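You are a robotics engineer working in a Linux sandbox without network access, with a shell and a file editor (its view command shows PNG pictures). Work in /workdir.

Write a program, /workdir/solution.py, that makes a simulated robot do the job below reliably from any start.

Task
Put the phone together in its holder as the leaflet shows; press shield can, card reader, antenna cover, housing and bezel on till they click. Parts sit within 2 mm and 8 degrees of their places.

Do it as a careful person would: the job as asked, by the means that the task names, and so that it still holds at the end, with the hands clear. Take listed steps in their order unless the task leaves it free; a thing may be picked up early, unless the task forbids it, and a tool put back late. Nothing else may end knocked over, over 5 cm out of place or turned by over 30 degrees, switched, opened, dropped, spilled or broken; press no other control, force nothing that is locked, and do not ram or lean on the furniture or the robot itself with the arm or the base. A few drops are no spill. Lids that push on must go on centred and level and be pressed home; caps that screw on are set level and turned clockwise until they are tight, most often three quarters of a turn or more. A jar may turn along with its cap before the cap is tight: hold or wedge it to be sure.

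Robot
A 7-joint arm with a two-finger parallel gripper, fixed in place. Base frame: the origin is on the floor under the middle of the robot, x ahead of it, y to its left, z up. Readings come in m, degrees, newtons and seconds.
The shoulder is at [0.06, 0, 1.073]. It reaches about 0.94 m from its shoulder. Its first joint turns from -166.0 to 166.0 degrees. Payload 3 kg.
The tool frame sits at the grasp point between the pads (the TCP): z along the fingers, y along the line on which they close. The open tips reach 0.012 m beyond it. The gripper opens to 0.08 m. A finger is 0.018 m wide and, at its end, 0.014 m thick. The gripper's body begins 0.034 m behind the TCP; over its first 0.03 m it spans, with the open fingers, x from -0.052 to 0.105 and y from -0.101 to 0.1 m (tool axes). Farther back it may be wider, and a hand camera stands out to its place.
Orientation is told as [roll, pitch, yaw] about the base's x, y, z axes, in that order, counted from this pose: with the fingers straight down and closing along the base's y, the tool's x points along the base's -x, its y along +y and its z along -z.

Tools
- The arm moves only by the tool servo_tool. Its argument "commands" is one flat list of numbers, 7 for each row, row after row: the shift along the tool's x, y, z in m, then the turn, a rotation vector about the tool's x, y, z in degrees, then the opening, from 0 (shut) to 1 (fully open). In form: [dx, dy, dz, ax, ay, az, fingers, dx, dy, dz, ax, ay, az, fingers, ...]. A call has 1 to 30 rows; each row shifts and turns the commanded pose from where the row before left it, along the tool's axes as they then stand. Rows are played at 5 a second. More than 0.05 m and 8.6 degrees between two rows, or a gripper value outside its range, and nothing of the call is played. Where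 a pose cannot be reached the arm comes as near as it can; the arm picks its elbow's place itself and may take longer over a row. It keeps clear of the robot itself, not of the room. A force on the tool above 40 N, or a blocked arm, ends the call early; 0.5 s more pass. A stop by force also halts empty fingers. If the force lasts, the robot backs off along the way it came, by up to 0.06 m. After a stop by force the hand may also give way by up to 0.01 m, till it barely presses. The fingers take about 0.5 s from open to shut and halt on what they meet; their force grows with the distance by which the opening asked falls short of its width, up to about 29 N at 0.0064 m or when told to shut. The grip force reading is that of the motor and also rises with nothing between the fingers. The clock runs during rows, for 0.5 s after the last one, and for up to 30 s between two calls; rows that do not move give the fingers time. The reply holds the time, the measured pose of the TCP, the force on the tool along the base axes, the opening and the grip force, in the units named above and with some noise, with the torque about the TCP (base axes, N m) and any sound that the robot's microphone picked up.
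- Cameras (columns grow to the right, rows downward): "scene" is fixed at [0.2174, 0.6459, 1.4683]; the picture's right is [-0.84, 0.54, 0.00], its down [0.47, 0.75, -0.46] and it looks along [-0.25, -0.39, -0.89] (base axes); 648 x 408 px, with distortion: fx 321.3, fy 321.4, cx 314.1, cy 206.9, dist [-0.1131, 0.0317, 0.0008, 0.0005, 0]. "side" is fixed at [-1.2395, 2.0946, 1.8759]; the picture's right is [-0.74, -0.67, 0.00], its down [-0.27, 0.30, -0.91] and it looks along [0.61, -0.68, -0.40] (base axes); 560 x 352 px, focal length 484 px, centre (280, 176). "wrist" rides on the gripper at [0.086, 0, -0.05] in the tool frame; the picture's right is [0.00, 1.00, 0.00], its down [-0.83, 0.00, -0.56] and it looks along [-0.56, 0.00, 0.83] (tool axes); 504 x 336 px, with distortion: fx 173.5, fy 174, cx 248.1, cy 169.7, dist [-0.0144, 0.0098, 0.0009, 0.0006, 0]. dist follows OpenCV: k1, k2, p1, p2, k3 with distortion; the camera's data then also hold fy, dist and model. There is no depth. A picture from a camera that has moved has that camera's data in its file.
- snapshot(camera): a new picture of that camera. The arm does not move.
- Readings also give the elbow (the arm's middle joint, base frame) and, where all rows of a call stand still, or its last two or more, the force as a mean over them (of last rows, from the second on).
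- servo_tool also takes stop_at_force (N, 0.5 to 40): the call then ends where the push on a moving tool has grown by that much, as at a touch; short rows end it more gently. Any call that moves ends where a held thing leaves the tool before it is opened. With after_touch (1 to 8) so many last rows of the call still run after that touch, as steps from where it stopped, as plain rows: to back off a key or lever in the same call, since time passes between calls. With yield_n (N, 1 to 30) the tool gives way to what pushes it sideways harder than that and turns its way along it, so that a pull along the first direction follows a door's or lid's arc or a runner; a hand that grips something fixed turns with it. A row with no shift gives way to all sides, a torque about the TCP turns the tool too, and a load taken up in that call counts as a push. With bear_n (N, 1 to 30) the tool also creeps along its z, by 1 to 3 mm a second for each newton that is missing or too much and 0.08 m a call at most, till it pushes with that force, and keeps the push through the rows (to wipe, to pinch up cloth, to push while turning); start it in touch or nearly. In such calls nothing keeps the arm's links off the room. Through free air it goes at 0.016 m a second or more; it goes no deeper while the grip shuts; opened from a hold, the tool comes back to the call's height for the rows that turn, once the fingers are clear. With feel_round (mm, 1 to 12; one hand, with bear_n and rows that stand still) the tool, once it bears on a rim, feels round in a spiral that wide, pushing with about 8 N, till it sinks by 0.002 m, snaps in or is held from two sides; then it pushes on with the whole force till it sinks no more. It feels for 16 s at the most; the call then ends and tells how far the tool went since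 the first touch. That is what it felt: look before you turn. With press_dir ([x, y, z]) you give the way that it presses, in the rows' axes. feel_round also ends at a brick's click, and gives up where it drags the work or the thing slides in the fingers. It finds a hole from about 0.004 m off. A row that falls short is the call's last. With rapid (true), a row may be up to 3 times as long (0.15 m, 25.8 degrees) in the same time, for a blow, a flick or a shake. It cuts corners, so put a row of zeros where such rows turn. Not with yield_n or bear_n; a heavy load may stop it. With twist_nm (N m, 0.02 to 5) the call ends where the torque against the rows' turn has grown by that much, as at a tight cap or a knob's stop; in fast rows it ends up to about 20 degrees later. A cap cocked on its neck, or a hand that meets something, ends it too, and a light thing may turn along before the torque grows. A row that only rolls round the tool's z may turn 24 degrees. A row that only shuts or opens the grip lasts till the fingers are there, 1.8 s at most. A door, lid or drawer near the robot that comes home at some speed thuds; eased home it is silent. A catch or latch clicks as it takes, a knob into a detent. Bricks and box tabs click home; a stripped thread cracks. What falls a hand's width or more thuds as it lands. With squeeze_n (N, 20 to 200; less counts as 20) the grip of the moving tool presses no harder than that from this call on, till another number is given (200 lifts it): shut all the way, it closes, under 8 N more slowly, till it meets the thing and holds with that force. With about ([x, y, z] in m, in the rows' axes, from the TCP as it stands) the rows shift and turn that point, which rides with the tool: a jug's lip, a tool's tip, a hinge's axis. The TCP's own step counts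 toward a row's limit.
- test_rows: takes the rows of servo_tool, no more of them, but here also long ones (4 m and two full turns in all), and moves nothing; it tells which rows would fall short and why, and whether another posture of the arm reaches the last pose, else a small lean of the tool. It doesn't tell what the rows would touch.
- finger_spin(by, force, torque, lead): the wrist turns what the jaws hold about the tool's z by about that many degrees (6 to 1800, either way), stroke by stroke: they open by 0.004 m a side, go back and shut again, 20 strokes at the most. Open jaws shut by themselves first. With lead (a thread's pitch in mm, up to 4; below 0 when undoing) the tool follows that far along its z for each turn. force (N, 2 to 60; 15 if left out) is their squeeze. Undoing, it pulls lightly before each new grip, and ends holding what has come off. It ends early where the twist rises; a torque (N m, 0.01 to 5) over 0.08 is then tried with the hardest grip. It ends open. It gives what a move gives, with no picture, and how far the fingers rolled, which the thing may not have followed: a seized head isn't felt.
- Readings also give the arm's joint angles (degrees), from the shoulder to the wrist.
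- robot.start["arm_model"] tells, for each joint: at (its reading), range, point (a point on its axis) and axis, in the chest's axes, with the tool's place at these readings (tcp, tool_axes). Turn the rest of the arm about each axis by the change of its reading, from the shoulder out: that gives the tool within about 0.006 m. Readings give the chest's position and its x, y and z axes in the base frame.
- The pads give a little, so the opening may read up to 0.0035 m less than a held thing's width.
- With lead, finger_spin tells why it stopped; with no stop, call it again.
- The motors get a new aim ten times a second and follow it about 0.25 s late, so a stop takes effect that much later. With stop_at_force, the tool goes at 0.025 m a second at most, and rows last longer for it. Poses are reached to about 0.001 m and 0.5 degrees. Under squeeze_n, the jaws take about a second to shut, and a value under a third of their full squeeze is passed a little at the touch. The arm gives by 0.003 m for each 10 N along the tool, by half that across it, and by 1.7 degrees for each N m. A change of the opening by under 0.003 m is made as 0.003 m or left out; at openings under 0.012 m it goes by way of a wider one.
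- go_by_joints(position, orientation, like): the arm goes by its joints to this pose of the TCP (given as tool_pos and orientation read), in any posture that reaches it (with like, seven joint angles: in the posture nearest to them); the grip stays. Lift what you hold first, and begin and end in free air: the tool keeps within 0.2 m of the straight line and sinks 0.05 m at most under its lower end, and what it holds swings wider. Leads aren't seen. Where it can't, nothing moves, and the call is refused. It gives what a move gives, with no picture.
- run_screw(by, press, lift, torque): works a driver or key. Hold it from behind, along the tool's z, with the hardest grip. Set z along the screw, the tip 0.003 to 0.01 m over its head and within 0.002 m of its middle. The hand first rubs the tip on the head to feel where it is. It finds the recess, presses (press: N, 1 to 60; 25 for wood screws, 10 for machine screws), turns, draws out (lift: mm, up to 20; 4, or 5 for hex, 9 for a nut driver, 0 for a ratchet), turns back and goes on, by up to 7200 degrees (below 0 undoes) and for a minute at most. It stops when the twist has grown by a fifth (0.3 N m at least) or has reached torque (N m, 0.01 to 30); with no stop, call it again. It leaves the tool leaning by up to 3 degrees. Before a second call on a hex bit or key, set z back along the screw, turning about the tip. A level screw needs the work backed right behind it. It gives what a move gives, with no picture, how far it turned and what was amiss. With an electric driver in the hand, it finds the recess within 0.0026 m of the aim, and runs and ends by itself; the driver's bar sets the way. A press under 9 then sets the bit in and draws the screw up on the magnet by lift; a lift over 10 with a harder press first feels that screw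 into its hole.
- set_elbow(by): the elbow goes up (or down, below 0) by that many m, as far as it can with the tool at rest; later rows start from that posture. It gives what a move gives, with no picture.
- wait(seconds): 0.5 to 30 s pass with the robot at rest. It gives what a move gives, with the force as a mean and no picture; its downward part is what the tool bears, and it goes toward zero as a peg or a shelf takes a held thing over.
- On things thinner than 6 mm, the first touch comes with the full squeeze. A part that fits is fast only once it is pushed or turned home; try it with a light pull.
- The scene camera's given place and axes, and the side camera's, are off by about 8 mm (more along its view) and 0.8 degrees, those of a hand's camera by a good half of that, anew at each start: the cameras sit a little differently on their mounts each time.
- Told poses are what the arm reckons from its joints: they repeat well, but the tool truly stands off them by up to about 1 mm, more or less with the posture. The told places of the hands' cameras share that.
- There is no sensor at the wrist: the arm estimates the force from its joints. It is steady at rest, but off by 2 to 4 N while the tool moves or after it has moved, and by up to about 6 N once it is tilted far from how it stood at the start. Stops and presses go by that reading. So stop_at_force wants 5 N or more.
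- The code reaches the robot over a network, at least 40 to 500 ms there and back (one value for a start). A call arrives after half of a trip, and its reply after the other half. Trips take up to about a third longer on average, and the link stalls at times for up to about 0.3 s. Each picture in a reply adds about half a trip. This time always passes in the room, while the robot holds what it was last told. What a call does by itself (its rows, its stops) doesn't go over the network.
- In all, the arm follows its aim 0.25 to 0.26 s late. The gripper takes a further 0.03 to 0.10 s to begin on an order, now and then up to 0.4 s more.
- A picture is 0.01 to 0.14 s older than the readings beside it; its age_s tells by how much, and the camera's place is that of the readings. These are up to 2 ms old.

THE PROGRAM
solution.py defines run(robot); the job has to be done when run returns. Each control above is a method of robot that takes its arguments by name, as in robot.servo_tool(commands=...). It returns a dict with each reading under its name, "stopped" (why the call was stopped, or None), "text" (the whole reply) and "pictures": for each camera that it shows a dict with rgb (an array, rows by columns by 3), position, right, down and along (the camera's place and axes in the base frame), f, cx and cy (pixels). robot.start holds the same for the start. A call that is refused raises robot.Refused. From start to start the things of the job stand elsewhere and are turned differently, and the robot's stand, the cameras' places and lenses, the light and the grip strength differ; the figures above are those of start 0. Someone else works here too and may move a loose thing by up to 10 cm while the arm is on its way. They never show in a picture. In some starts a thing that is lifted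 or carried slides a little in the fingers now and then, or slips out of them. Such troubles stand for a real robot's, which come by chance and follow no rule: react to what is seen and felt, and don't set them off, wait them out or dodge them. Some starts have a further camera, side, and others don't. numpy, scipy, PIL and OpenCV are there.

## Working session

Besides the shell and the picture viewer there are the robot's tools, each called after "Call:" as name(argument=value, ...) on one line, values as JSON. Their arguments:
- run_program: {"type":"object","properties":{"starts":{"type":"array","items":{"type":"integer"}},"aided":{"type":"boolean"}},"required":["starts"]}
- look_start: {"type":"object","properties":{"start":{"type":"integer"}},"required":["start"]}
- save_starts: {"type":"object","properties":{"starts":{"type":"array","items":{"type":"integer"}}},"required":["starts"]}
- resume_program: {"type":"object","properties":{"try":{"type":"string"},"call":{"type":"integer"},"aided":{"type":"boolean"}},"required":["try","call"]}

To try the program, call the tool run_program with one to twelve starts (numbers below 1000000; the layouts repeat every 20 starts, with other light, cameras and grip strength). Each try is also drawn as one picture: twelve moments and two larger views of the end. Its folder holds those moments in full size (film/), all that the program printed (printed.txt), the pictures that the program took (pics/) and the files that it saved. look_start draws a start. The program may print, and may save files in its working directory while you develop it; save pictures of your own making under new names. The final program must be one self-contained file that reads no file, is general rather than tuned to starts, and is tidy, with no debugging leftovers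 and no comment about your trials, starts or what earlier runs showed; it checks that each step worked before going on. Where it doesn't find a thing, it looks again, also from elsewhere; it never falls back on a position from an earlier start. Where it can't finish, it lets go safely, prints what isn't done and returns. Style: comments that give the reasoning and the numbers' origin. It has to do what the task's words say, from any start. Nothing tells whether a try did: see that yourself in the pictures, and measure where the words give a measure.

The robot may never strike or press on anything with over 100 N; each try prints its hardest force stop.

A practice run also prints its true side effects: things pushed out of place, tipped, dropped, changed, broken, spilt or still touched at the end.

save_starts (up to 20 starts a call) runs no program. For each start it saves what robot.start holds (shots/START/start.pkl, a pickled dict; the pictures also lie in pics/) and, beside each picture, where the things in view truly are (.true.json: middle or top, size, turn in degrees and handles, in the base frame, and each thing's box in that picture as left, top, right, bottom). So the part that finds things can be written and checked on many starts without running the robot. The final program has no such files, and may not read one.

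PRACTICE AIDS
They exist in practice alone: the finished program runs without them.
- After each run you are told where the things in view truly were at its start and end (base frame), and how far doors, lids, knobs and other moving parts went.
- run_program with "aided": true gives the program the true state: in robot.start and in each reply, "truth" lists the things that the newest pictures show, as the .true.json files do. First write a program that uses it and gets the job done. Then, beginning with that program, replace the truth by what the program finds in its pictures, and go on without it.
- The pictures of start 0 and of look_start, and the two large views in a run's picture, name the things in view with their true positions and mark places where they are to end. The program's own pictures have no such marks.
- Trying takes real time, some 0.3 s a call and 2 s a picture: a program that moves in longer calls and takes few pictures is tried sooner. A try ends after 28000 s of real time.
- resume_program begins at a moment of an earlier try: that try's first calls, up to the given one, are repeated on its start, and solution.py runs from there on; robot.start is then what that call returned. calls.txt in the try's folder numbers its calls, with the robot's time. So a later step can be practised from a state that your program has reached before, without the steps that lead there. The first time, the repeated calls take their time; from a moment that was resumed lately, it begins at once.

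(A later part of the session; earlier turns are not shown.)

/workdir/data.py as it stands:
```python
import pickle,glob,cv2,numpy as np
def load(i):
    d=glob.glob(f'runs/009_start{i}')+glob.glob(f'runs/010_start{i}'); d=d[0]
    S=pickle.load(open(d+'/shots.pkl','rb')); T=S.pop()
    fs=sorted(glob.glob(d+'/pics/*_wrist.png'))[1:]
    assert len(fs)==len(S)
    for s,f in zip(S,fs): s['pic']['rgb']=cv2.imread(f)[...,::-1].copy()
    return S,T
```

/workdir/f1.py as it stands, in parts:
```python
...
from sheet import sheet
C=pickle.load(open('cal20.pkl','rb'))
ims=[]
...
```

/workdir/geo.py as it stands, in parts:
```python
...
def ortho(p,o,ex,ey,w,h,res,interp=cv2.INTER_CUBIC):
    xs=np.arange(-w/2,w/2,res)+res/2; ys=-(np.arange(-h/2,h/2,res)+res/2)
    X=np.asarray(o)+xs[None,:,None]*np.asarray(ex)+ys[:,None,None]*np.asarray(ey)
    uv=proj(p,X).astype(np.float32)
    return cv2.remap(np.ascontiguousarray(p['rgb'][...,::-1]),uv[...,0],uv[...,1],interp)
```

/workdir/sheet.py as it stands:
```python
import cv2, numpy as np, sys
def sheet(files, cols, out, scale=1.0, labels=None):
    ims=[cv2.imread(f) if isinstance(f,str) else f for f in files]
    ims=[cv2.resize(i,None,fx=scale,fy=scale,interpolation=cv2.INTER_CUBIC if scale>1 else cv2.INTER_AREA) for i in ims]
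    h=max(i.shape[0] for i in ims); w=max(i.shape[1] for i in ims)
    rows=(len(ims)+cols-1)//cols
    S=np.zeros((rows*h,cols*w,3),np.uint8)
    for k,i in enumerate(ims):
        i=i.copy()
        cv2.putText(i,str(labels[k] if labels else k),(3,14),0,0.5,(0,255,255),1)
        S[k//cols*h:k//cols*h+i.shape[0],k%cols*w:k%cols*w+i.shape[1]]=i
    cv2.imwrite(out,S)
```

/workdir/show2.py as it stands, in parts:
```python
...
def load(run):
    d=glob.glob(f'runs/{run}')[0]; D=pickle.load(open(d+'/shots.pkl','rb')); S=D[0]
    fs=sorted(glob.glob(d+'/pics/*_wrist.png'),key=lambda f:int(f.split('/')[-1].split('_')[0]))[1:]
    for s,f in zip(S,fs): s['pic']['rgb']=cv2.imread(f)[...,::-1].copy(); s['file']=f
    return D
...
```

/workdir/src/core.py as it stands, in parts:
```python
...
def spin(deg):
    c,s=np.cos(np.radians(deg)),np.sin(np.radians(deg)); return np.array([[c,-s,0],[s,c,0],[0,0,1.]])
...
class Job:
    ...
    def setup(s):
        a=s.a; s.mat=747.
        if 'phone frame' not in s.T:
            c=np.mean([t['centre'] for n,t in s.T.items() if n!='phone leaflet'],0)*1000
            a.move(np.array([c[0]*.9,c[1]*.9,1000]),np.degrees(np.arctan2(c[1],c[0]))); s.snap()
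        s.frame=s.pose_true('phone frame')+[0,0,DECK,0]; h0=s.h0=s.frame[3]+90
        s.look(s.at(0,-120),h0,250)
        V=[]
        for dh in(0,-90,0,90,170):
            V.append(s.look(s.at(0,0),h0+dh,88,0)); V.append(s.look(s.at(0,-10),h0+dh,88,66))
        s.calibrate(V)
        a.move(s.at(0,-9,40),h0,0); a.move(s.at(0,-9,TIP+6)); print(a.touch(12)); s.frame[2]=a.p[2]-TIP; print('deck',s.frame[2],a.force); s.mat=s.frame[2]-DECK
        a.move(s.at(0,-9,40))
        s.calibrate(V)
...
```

```bash
cd /workdir && cat runs/016_start8/printed.txt | sed 's/stopped in row [0-9]*: the force on the tool changed by as much as was asked; the commanded pose now lies on the row.s line, as far along as the tool got/STOP/' | grep -v '  mat\|local frame' | cut -c1-190 | sed "s/'name'.*'yaw'//"
```

```text
cal 31 [  1.31   0.56   4.     0.61  -0.15  -0.26 463.48 505.31 -45.01] 0.28 0.81
STOP
deck 774.1999999999999 [1.2 0.2 2.1]
cal 30 [  1.23   0.57   4.18   0.57  -0.15  -0.24 463.48 505.31 -45.  ] 0.28 0.87
small camera fit [ 0.25 -0.28  0.    0.25] 1.51 heading 51.0 90
  grip 10.1 19.6 tip 2.7 off [-0.31 -0.32  0.  ] [1.4 0.8 0.1]
  lifted 10.1 {: -84.0, 'tilt': 1, 'foot_top_z': [0.807, 0.815]}
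  put (0, 0) 0 err [-0.28  0.18 -0.4 ] True [ 0.8 -0.1  1.4] 10.1 
  truth [-1.41 52.33  4.  ] 0.0 0 [0.774, 0.782]
main camera fit [ 0.22 -0.48  0.    0.25] 2.11 heading -13.0 90
  grip 13.100000000000001 16.9 tip 3.1 off [-0.5  -0.84  0.  ] [0.9 1.6 1. ]
  lifted 13.100000000000001 {: 122.0, 'tilt': 1, 'foot_top_z': [0.808, 0.816]}
  put (0, 0) 0 err [ 0.09 -0.34 -0.7 ] True [0.8 0.5 1.3] 13.100000000000001 
  truth [-16.26  51.62   4.  ] -90.0 0 [0.774, 0.782]
earpiece fit [ 0.05 -0.78  0.    0.25] 2.71 heading 5.0 90
  grip 9.2 18.1 tip 3.3 off [-0.55  0.39  0.  ] [-1.2  0.1  0.4]
  lifted 9.2 {: 50.0, 'tilt': 0, 'foot_top_z': [0.808, 0.814]}
  put (0, 0) 0 err [-0.34  0.33 -0.7 ] True [ 0.8 -1.2 -0.1] 9.2 
  truth [15.56 52.33  3.  ] -180.0 0 [0.774, 0.78]
loudspeaker fit [ 0.18 -0.6   0.    0.25] 2.01 heading -17.0 90
  grip 17.0 18.3 tip 2.5 off [0.08 0.41 0.  ] [0.6 1.6 0.3]
  lifted 17.0 {: 28.0, 'tilt': 1, 'foot_top_z': [0.808, 0.814]}
  put (0, 0) 0 err [ 0.51  0.27 -0.2 ] True [ 0.  -1.6  1.2] 17.0 
  truth [-12.73 -48.08   3.  ] -179.0 0 [0.774, 0.779]
charging port fit [-0.07  0.35  0.    0.5 ] 1.81 heading -2.0 90
  grip 17.0 17.5 tip 2.5 off [0.26 0.1  0.  ] [ 1.4 -0.2  1.1]
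  lifted 17.0 {: -137.0, 'tilt': 0, 'foot_top_z': [0.806, 0.811]}
  put (0, 0) 0 err [-0.33  0.62  2.9 ] True [-0.1  1.   1.5] 17.0 
   again [-1.04 -0.23] [-0.54  0.13  2.7 ] [-1.1  0.1  3.9] 17.0 []
   again [ 0.66 -0.65] [0.02 0.13 0.  ] [1.8 0.7 2.4] 17.0 []
  truth [  4.24 -48.08   2.  ] 0.0 0 [0.774, 0.779]
SHORT clock: 247.6
tool_pos: [0.7021, 0.485, 0.8094]
orientation: [0.0, 0.1, 2.4]
wrist_force: [-1.2, 0.7, 1.9]
moment: [-0.13, -0.2, 0.24]
grip_width: 0.023
finger_force: 0.1
joint angles: [37.3, 79.2, -0.8, 28.0, 0.9, 72.9, 34.4]
elbow: [0.32, 0.1959, 1.0509]
out of reach, approached as far as the arm can: row 18 (row 18: the arm is stretched; short by 0.015 m and 7.0 degrees)
joints allow a turn about the tool's z of: [80.0, -250.0]
chest position: [0.0001, 0.0002, 1.073]
chest axes: [[1.0, 0.0, 0.0], [0.0, 1.0, 0.0], [0.0, 0.0, 1.0]]
SHORT clock: 248.7
tool_pos: [0.7022, 0.4851, 0.8097]
orientation: [0.0, 0.1, 2.1]
wrist_force: [-1.3, 0.7, 1.2]
moment: [-0.07, -0.21, 0.26]
grip_width: 0.023
finger_force: 0.0
joint angles: [37.3, 79.1, -0.9, 28.1, 1.0, 72.9, 34.8]
elbow: [0.3201, 0.1968, 1.052]
out of reach, approached as far as the arm can: row 1 (row 1: the arm is stretched; short by 0.015 m and 6.0 degrees)
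joints allow a turn about the tool's z of: [80.0, -250.0]
chest position: [0.0001, 0.0002, 1.073]
chest axes: [[1.0, 0.0, 0.0], [0.0, 1.0, 0.0], [0.0, 0.0, 1.0]]
haptic motor fit [ 0.6  -0.1   0.    0.25] 1.95 heading -49.0 90
  grip 17.0 19.0 tip 3.2 off [ 0.21 -0.09  0.  ] [0.  0.8 0.6]
  lifted 17.0 {: 176.0, 'tilt': 0, 'foot_top_z': [0.806, 0.812]}
  put (0, 0) 0 err [-0.42  0.39  1.5 ] True [0.9 1.3 1.6] 17.0 
   again [ 0.5  -0.11] [-0.21  0.17  1.3 ] [0.5 1.3 0.6] 17.0 []
   again [-0.56  0.24] [-0.14  0.53  1.1 ] [2.2 1.8 3. ] 17.0 []
   again [-0.35  0.31] [-0.35  0.17  1.3 ] [-1.1  0.   1. ] 17.0 []
  truth [ 18.38 -48.08   3.  ] 0.0 0 [0.774, 0.779]
antenna cover fit [ 0.65  0.32  0.   -0.42] 1.62 heading -49.0 90
  grip 17.0 17.5 tip 1.0 off [-0.04 -0.08  0.  ] [1.8 1.2 1.1]
  lifted 17.0 {: 176.0, 'tilt': 0, 'foot_top_z': [0.809, 0.813]}
  put (0, 0) 0 err [0.2 0.6 0.5] True [-0.3  1.3  2.3] 17.0 
   again [ 0.41 -0.74] [-0.44 -0.03  0.4 ] [1.4 1.6 1.6] 17.0 []
   again [ 0.13 -0.32] [-0.44  0.25  0.4 ] [1.5 0.8 2.6] 17.0 []
   again [0.06 0.04] [-0.58  0.53  0.3 ] [ 0.1 -0.2  2.2] 17.0 []
  truth [ -0.71 -47.38   9.  ] 0.0 0 [0.781, 0.785]
   press 5 10.7 [0.7 1.  2.4] ["STOP"] []
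   press 10 10.5 [-0.4 -0.8  1.6] ["STOP"] []
   press 15 10.7 [0.7 0.3 1.1] ["STOP"] []
   press 20 9.3 [0.6 2.  0.8] ['heard: snap', "STOP"] []
   press 25 9.5 [ 1.1 -1.3  4.2] ['stops so far: 1, the hardest at 40 N', 'stopped in row 13: the force on the tool passed its limit at 40 N (the readings are from after the stop); the comma
   press 30 9.4 [-2.2 -1.4  4.8] ['stops so far: 1, the hardest at 40 N', "STOP"] []
   press 35 9.3 [-0.4 -1.   5.2] ['stops so far: 2, the hardest at 40 N', 'stopped in row 10: the force on the tool passed its limit at 40 N (the readings are from after the stop); the comma
    {: -47.0, 'tilt': 0, 'foot_top_z': [0.78, 0.784]}
main board fit [0.42 0.12 0.   0.11] 2.14 heading 0.0 0
  grip 49.0 17.9 tip 1.0 off [ 0.53 -0.21  0.  ] [ 0.   0.8 -0.1]
  lifted 49.0 {: -45.0, 'tilt': 0, 'foot_top_z': [0.809, 0.815]}
  put (0, 0) 0 err [0.14 0.3  1.3 ] True [2.1 2.1 1.2] 49.0 
   again [0.07 0.37] [0.28 0.16 1.2 ] [1.3 2.  1.4] 49.0 []
   again [-0.08 -0.19] [ 0.35 -0.05  1.4 ] [-1.3  0.9  3.2] 49.0 []
   again [ 0.14 -0.12] [-0.36  0.51  1.5 ] [-0.1 -1.1  1. ] 49.0 []
  truth [ 0.71 31.82  3.  ] -1.0 0 [0.774, 0.78]
shield can fit [-0.25 -0.32  0.    0.21] 2.11 heading -21.0 0
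  grip 26.0 18.6 tip 1.1 off [0.23 0.64 0.  ] [1.1 1.4 2.5]
  lifted 26.0 {: -66.0, 'tilt': 7, 'foot_top_z': [0.81, 0.817]}
  put (0, 0) 0 err [-0.03 -0.3   0.8 ] True [0.7 1.8 1.5] 26.0 
   again [0.32 0.62] [0.18 0.48 0.7 ] [0.2 0.  2.7] 26.0 []
   again [-0.24 -0.66] [-0.38 -0.37  0.6 ] [ 1.6 -0.2  2.7] 26.0 []
   again [0.39 0.26] [0.18 0.62 0.7 ] [ 0.1 -0.1  3.3] 26.0 []
  truth [-9.19 31.82  8.  ] -2.0 0 [0.779, 0.784]
   press 5 9.7 [1.  0.3 1.3] ['stops so far: 2, the hardest at 40 N', "STOP"] []
   press 10 9.6 [-0.5  0.6  1.1] ['stops so far: 2, the hardest at 40 N', "STOP"] []
   press 15 9.5 [-1.7 -0.3  3. ] ['stops so far: 2, the hardest at 40 N', "STOP"] []
   press 20 8.2 [-0.4 -0.6  5. ] ['heard: snap', 'stops so far: 2, the hardest at 40 N', "STOP"] []
   press 25 8.3 [-0.6 -0.6  5.5] ['stops so far: 2, the hardest at 40 N', "STOP"] []
   press 30 8.2 [-1.5 -0.2  4.5] ['stops so far: 3, the hardest at 40 N', 'stopped in row 20: the force on the tool passed its limit at 40 N (the readings are from after the stop); the comma
   press 35 8.0 [-0.7 -0.2  6.6] ['stops so far: 3, the hardest at 40 N', "STOP"] []
    {: -45.0, 'tilt': 0, 'foot_top_z': [0.778, 0.783]}
card reader fit [-0.35 -0.42  0.    0.25] 1.81 heading 102.0 90
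  grip 16.1 18.2 tip 0.9 off [-0.32 -0.53  0.  ] [-0.3  0.1 -0.4]
  lifted 16.1 {: -32.0, 'tilt': 2, 'foot_top_z': [0.809, 0.814]}
  put (0, 0) 0 err [-0.16  0.03  1.2 ] True [-0.1  1.7  1.9] 16.1 
   again [ 0.13 -0.11] [-0.02  0.45  1.1 ] [0.1 0.1 2.1] 16.1 []
   again [-0.65 -0.33] [-0.44 -0.11  1.  ] [0.9 1.7 2.5] 16.1 []
   again [-0.16 -0.25] [-0.02 -0.4   1.1 ] [ 1.5 -0.5  3. ] 16.1 []
  truth [14.14 31.11  8.  ] 0.0 0 [0.779, 0.784]
   press 5 9.5 [-0.4  2.1  2.7] ['stops so far: 3, the hardest at 40 N', "STOP"] []
   press 10 8.0 [0.7 0.3 2.7] ['heard: snap', 'stops so far: 3, the hardest at 40 N', "STOP"] []
   press 15 8.2 [-0.1  0.1  3.9] ['stops so far: 3, the hardest at 40 N', "STOP"] []
   press 20 8.2 [ 0.  -0.1  3.3] ['stops so far: 3, the hardest at 40 N', "STOP"] []
   press 25 8.4 [-0.9  0.8  3.6] ['stops so far: 3, the hardest at 40 N', "STOP"] []
   press 30 8.0 [-1.  -2.   5.2] ['stops so far: 4, the hardest at 40 N', 'stopped in row 15: the force on the tool passed its limit at 40 N (the readings are from after the stop); the comma
   press 35 8.2 [-0.8 -1.5  3.9] ['stops so far: 5, the hardest at 40 N', 'stopped in row 16: the force on the tool passed its limit at 40 N (the readings are from after the stop); the comma
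    {: -43.0, 'tilt': 0, 'foot_top_z': [0.778, 0.783]}
pouch battery fit [ 0.5  -0.82  0.    0.06] 1.6 heading 0.0 0
  grip 47.1 19.2 tip 2.9 off [ 0.26 -0.3   0.  ] [1.7 2.  1.6]
  lifted 47.1 {: -45.0, 'tilt': 0, 'foot_top_z': [0.806, 0.814]}
  put (0, 0) 0 err [-0.22  0.3   0.8 ] True [ 1.4 -0.6  1.2] 47.1 
   again [-0.22  0.15] [-0.29  0.23  0.4 ] [ 0.   0.2 -0.4] 47.1 []
  truth [-0.   -8.49  4.  ] 0.0 0 [0.774, 0.781]
back housing fit [ 0.6  -0.5   0.    0.15] 1.68 heading 0.0 0
  grip 59.6 19.4 tip 5.4 off [-0.28  0.28  0.  ] [1.7 0.4 0.5]
  lifted 59.6 {: -45.0, 'tilt': 0, 'foot_top_z': [0.804, 0.818]}
  put (0, 0) 0 err [ 0.18  0.6  -0.4 ] True [0.3 0.4 1. ] 59.6 
   again [0.25 0.53] [ 0.18  0.6  -0.4 ] [-0.8 -2.2  2.3] 59.6 []
   again [-0.18 -0.46] [-0.25  0.46 -0.4 ] [-0.8  0.1  2.5] 59.6 []
   again [-0.18 -0.04] [-0.04  0.53 -0.6 ] [0.3 0.1 2.3] 59.6 []
  truth [0. 0. 6.] 0.0 0 [0.773, 0.787]
   press 5 13.1 [ 0.  -0.4  2.6] ['stops so far: 5, the hardest at 40 N', "STOP"] []
   press 10 12.9 [ 1.2 -0.4  2.1] ['stops so far: 5, the hardest at 40 N', "STOP"] []
   press 15 13.3 [1.5 0.2 2.7] ['stops so far: 5, the hardest at 40 N', "STOP"] []
   press 20 13.1 [0.  0.5 5.6] ['stops so far: 5, the hardest at 40 N', "STOP"] []
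   press 25 11.7 [-1.4 -2.5  5. ] ['heard: snap', 'stops so far: 5, the hardest at 40 N', "STOP"] []
   press 30 11.6 [-1.7 -1.7  6.3] ['stops so far: 5, the hardest at 40 N', "STOP"] []
   press 35 11.7 [ 0.  -1.5  6.3] ['stops so far: 5, the hardest at 40 N', "STOP"] []
    {: -45.0, 'tilt': 0, 'foot_top_z': [0.772, 0.786]}
camera bezel fit [ 0.1  -0.42  0.   -0.25] 1.92 heading -25.0 90
  grip 19.099999999999998 18.6 tip 2.5 off [-0.04 -0.12  0.  ] [0.7 0.2 1. ]
  lifted 19.099999999999998 {: -160.0, 'tilt': 1, 'foot_top_z': [0.808, 0.814]}
  put [ 0.31  0.68 -0.5 ]
   again [-0.04  0.47] [-0.04  0.33 -0.7 ] [ 0.1 -0.7  1.4] 19.099999999999998 []
   again [0.24 0.05] [-0.4   0.54 -0.6 ] [-1.   0.3  2.9] 19.099999999999998 []
   again [-0.04 -0.1 ] [-0.47  0.61 -0.7 ] [-1.5  1.   3.3] 19.099999999999998 []
  truth [-7.78 53.03 14.  ] 0.0 0 [0.786, 0.791]
   press 5 17.2 [1.  0.2 1.4] ['stops so far: 5, the hardest at 40 N', "STOP"] []
   press 10 17.4 [-0.1  0.5  2.3] ['stops so far: 5, the hardest at 40 N', "STOP"] []
   press 15 17.1 [-0.5 -0.2  2. ] ['stops so far: 5, the hardest at 40 N', "STOP"] []
   press 20 17.0 [-0.2  0.   3.4] ['stops so far: 5, the hardest at 40 N', "STOP"] []
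   press 25 16.8 [-0.8 -0.8  5.2] ['stops so far: 5, the hardest at 40 N', "STOP"] []
   press 30 16.0 [ 2.6 -0.2  3. ] ['heard: snap', 'stops so far: 5, the hardest at 40 N', "STOP"] []
   press 35 15.8 [ 0.3 -2.5  4.7] ['stops so far: 5, the hardest at 40 N', "STOP"] []
    {: -44.0, 'tilt': 0, 'foot_top_z': [0.784, 0.79]}
```

```bash
cd /workdir && python3 - <<'E'
import pickle,cv2,numpy as np
from sheet import sheet
ims=[];L=[]
for i in range(20):
    st=pickle.load(open(f'shots/{i}/start.pkl','rb')); P=st['pictures']
    a=cv2.resize(P['scene']['rgb'][...,::-1],(324,204),interpolation=cv2.INTER_AREA); b=cv2.resize(P['wrist']['rgb'][...,::-1],(306,204),interpolation=cv2.INTER_AREA)
    ims.append(np.hstack([a,b])); L.append(f"{i} {'side' in P} {np.round(st['tool_pos'],2)} {round(st['orientation'][2])}")
sheet(ims,3,'v/a.png',1,L)
E
```

```text
(no output)
```

View /workdir/v/a.png

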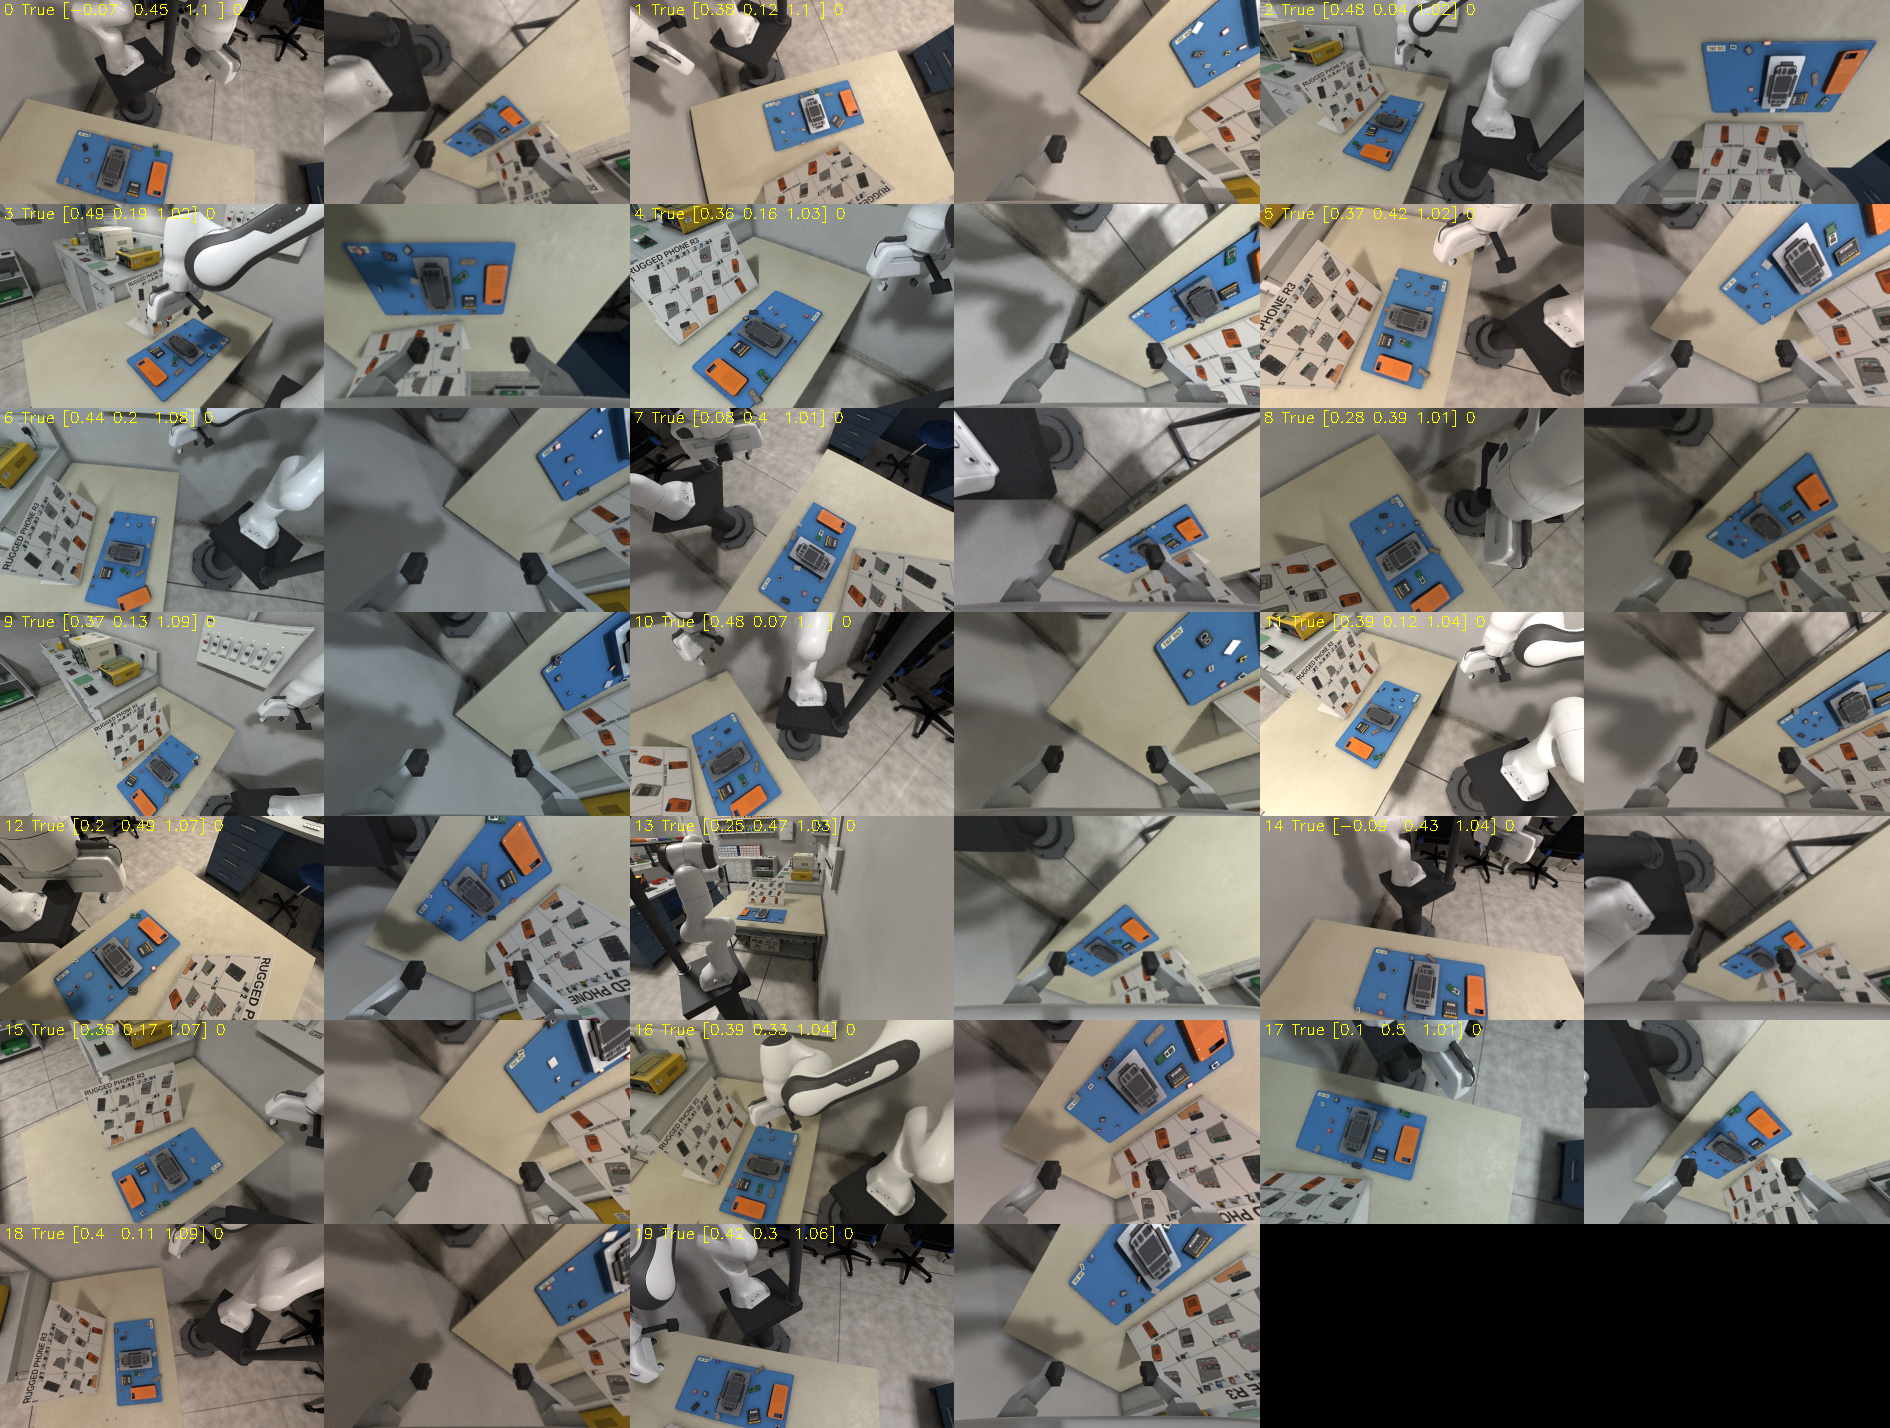

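```bash
cd /workdir && python3 - <<'E'
from data import *
from sheet import sheet
ims=[]
for i in (0,4,5,6,9,11,13,14,17):
    S,T=load(i); ims+=[s['pic']['rgb'][...,::-1] for s in S if s['tag']=='over']
sheet(ims,3,'v/a.png',1.25,[0,4,5,6,9,11,13,14,17])
E
```

```text
(no output)
```

View /workdir/v/a.png

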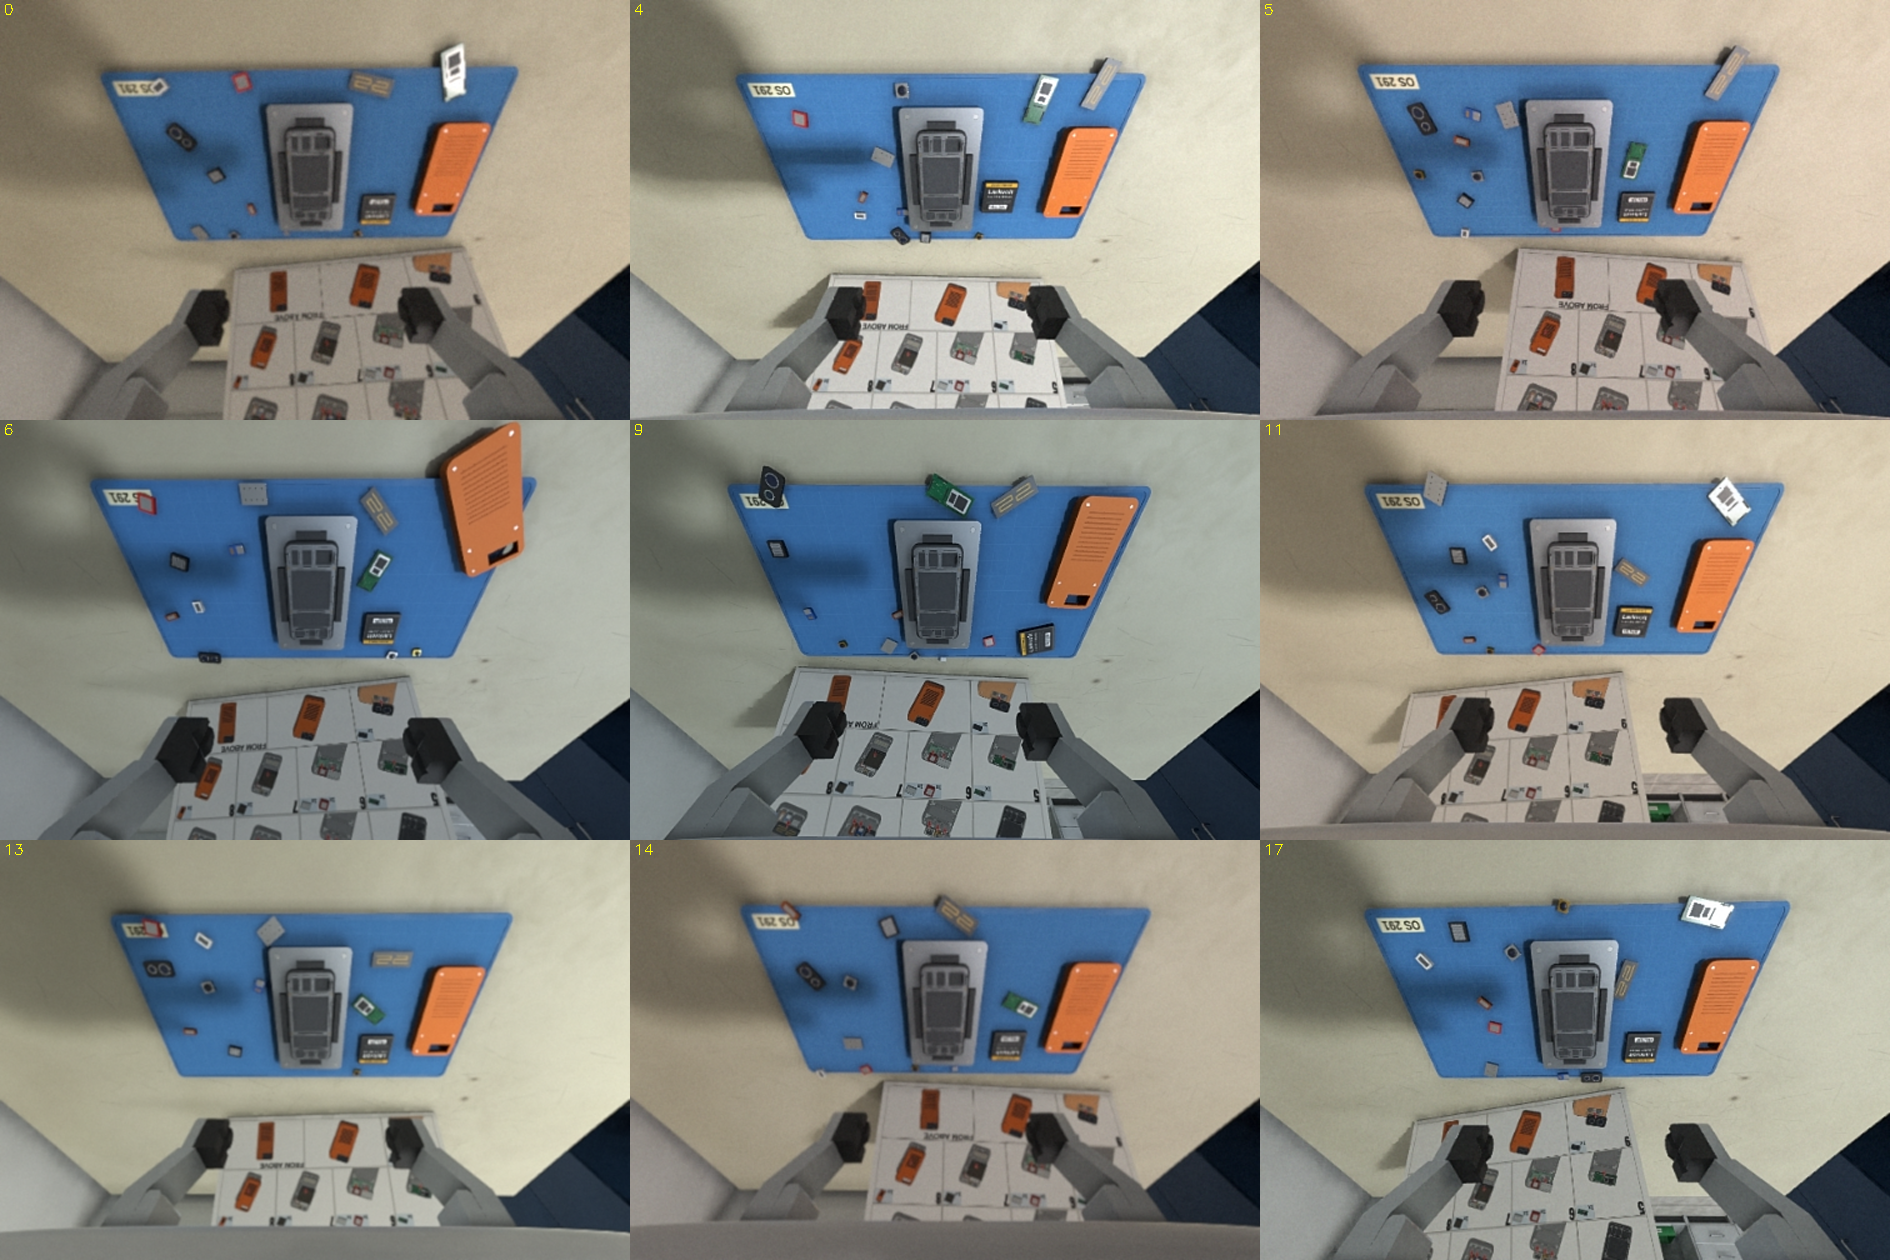

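```bash
cd /workdir && cat > l1.py <<'E'
import sys; sys.path.insert(0,'src')
from core import *
from data import load
from sheet import sheet
ims=[]
for n in (5,9,14,17):
    S,T=load(n); s=[s for s in S if s['tag']=='over'][0]
    C=pickle.load(open('cal20.pkl','rb'))[n]
    from cal1 import fix,ortho
    p=fix(s['pic'],C); L=T['phone leaflet']; R=spin(L['yaw']); o=np.array(L['centre'])-R[:,1]*.0965; o[2]=.74
    up=R@[0,np.sin(np.radians(29)),np.cos(np.radians(29))]
    im=ortho(p,o+up*.1,R[:,0],up,.46,.24,.0005)
    for x in range(-200,201,50): cv2.putText(im,str(x),(int((x+230)*2),470),0,.4,(0,0,255)); cv2.line(im,(int((x+230)*2),0),(int((x+230)*2),480),(0,255,0))
    for y in range(0,201,50): cv2.line(im,(0,int((220-y)*2)),(920,int((220-y)*2)),(0,255,0))
    ims.append(im)
sheet(ims,2,'v/a.png')
E
python3 l1.py
```

```text
(no output)
```

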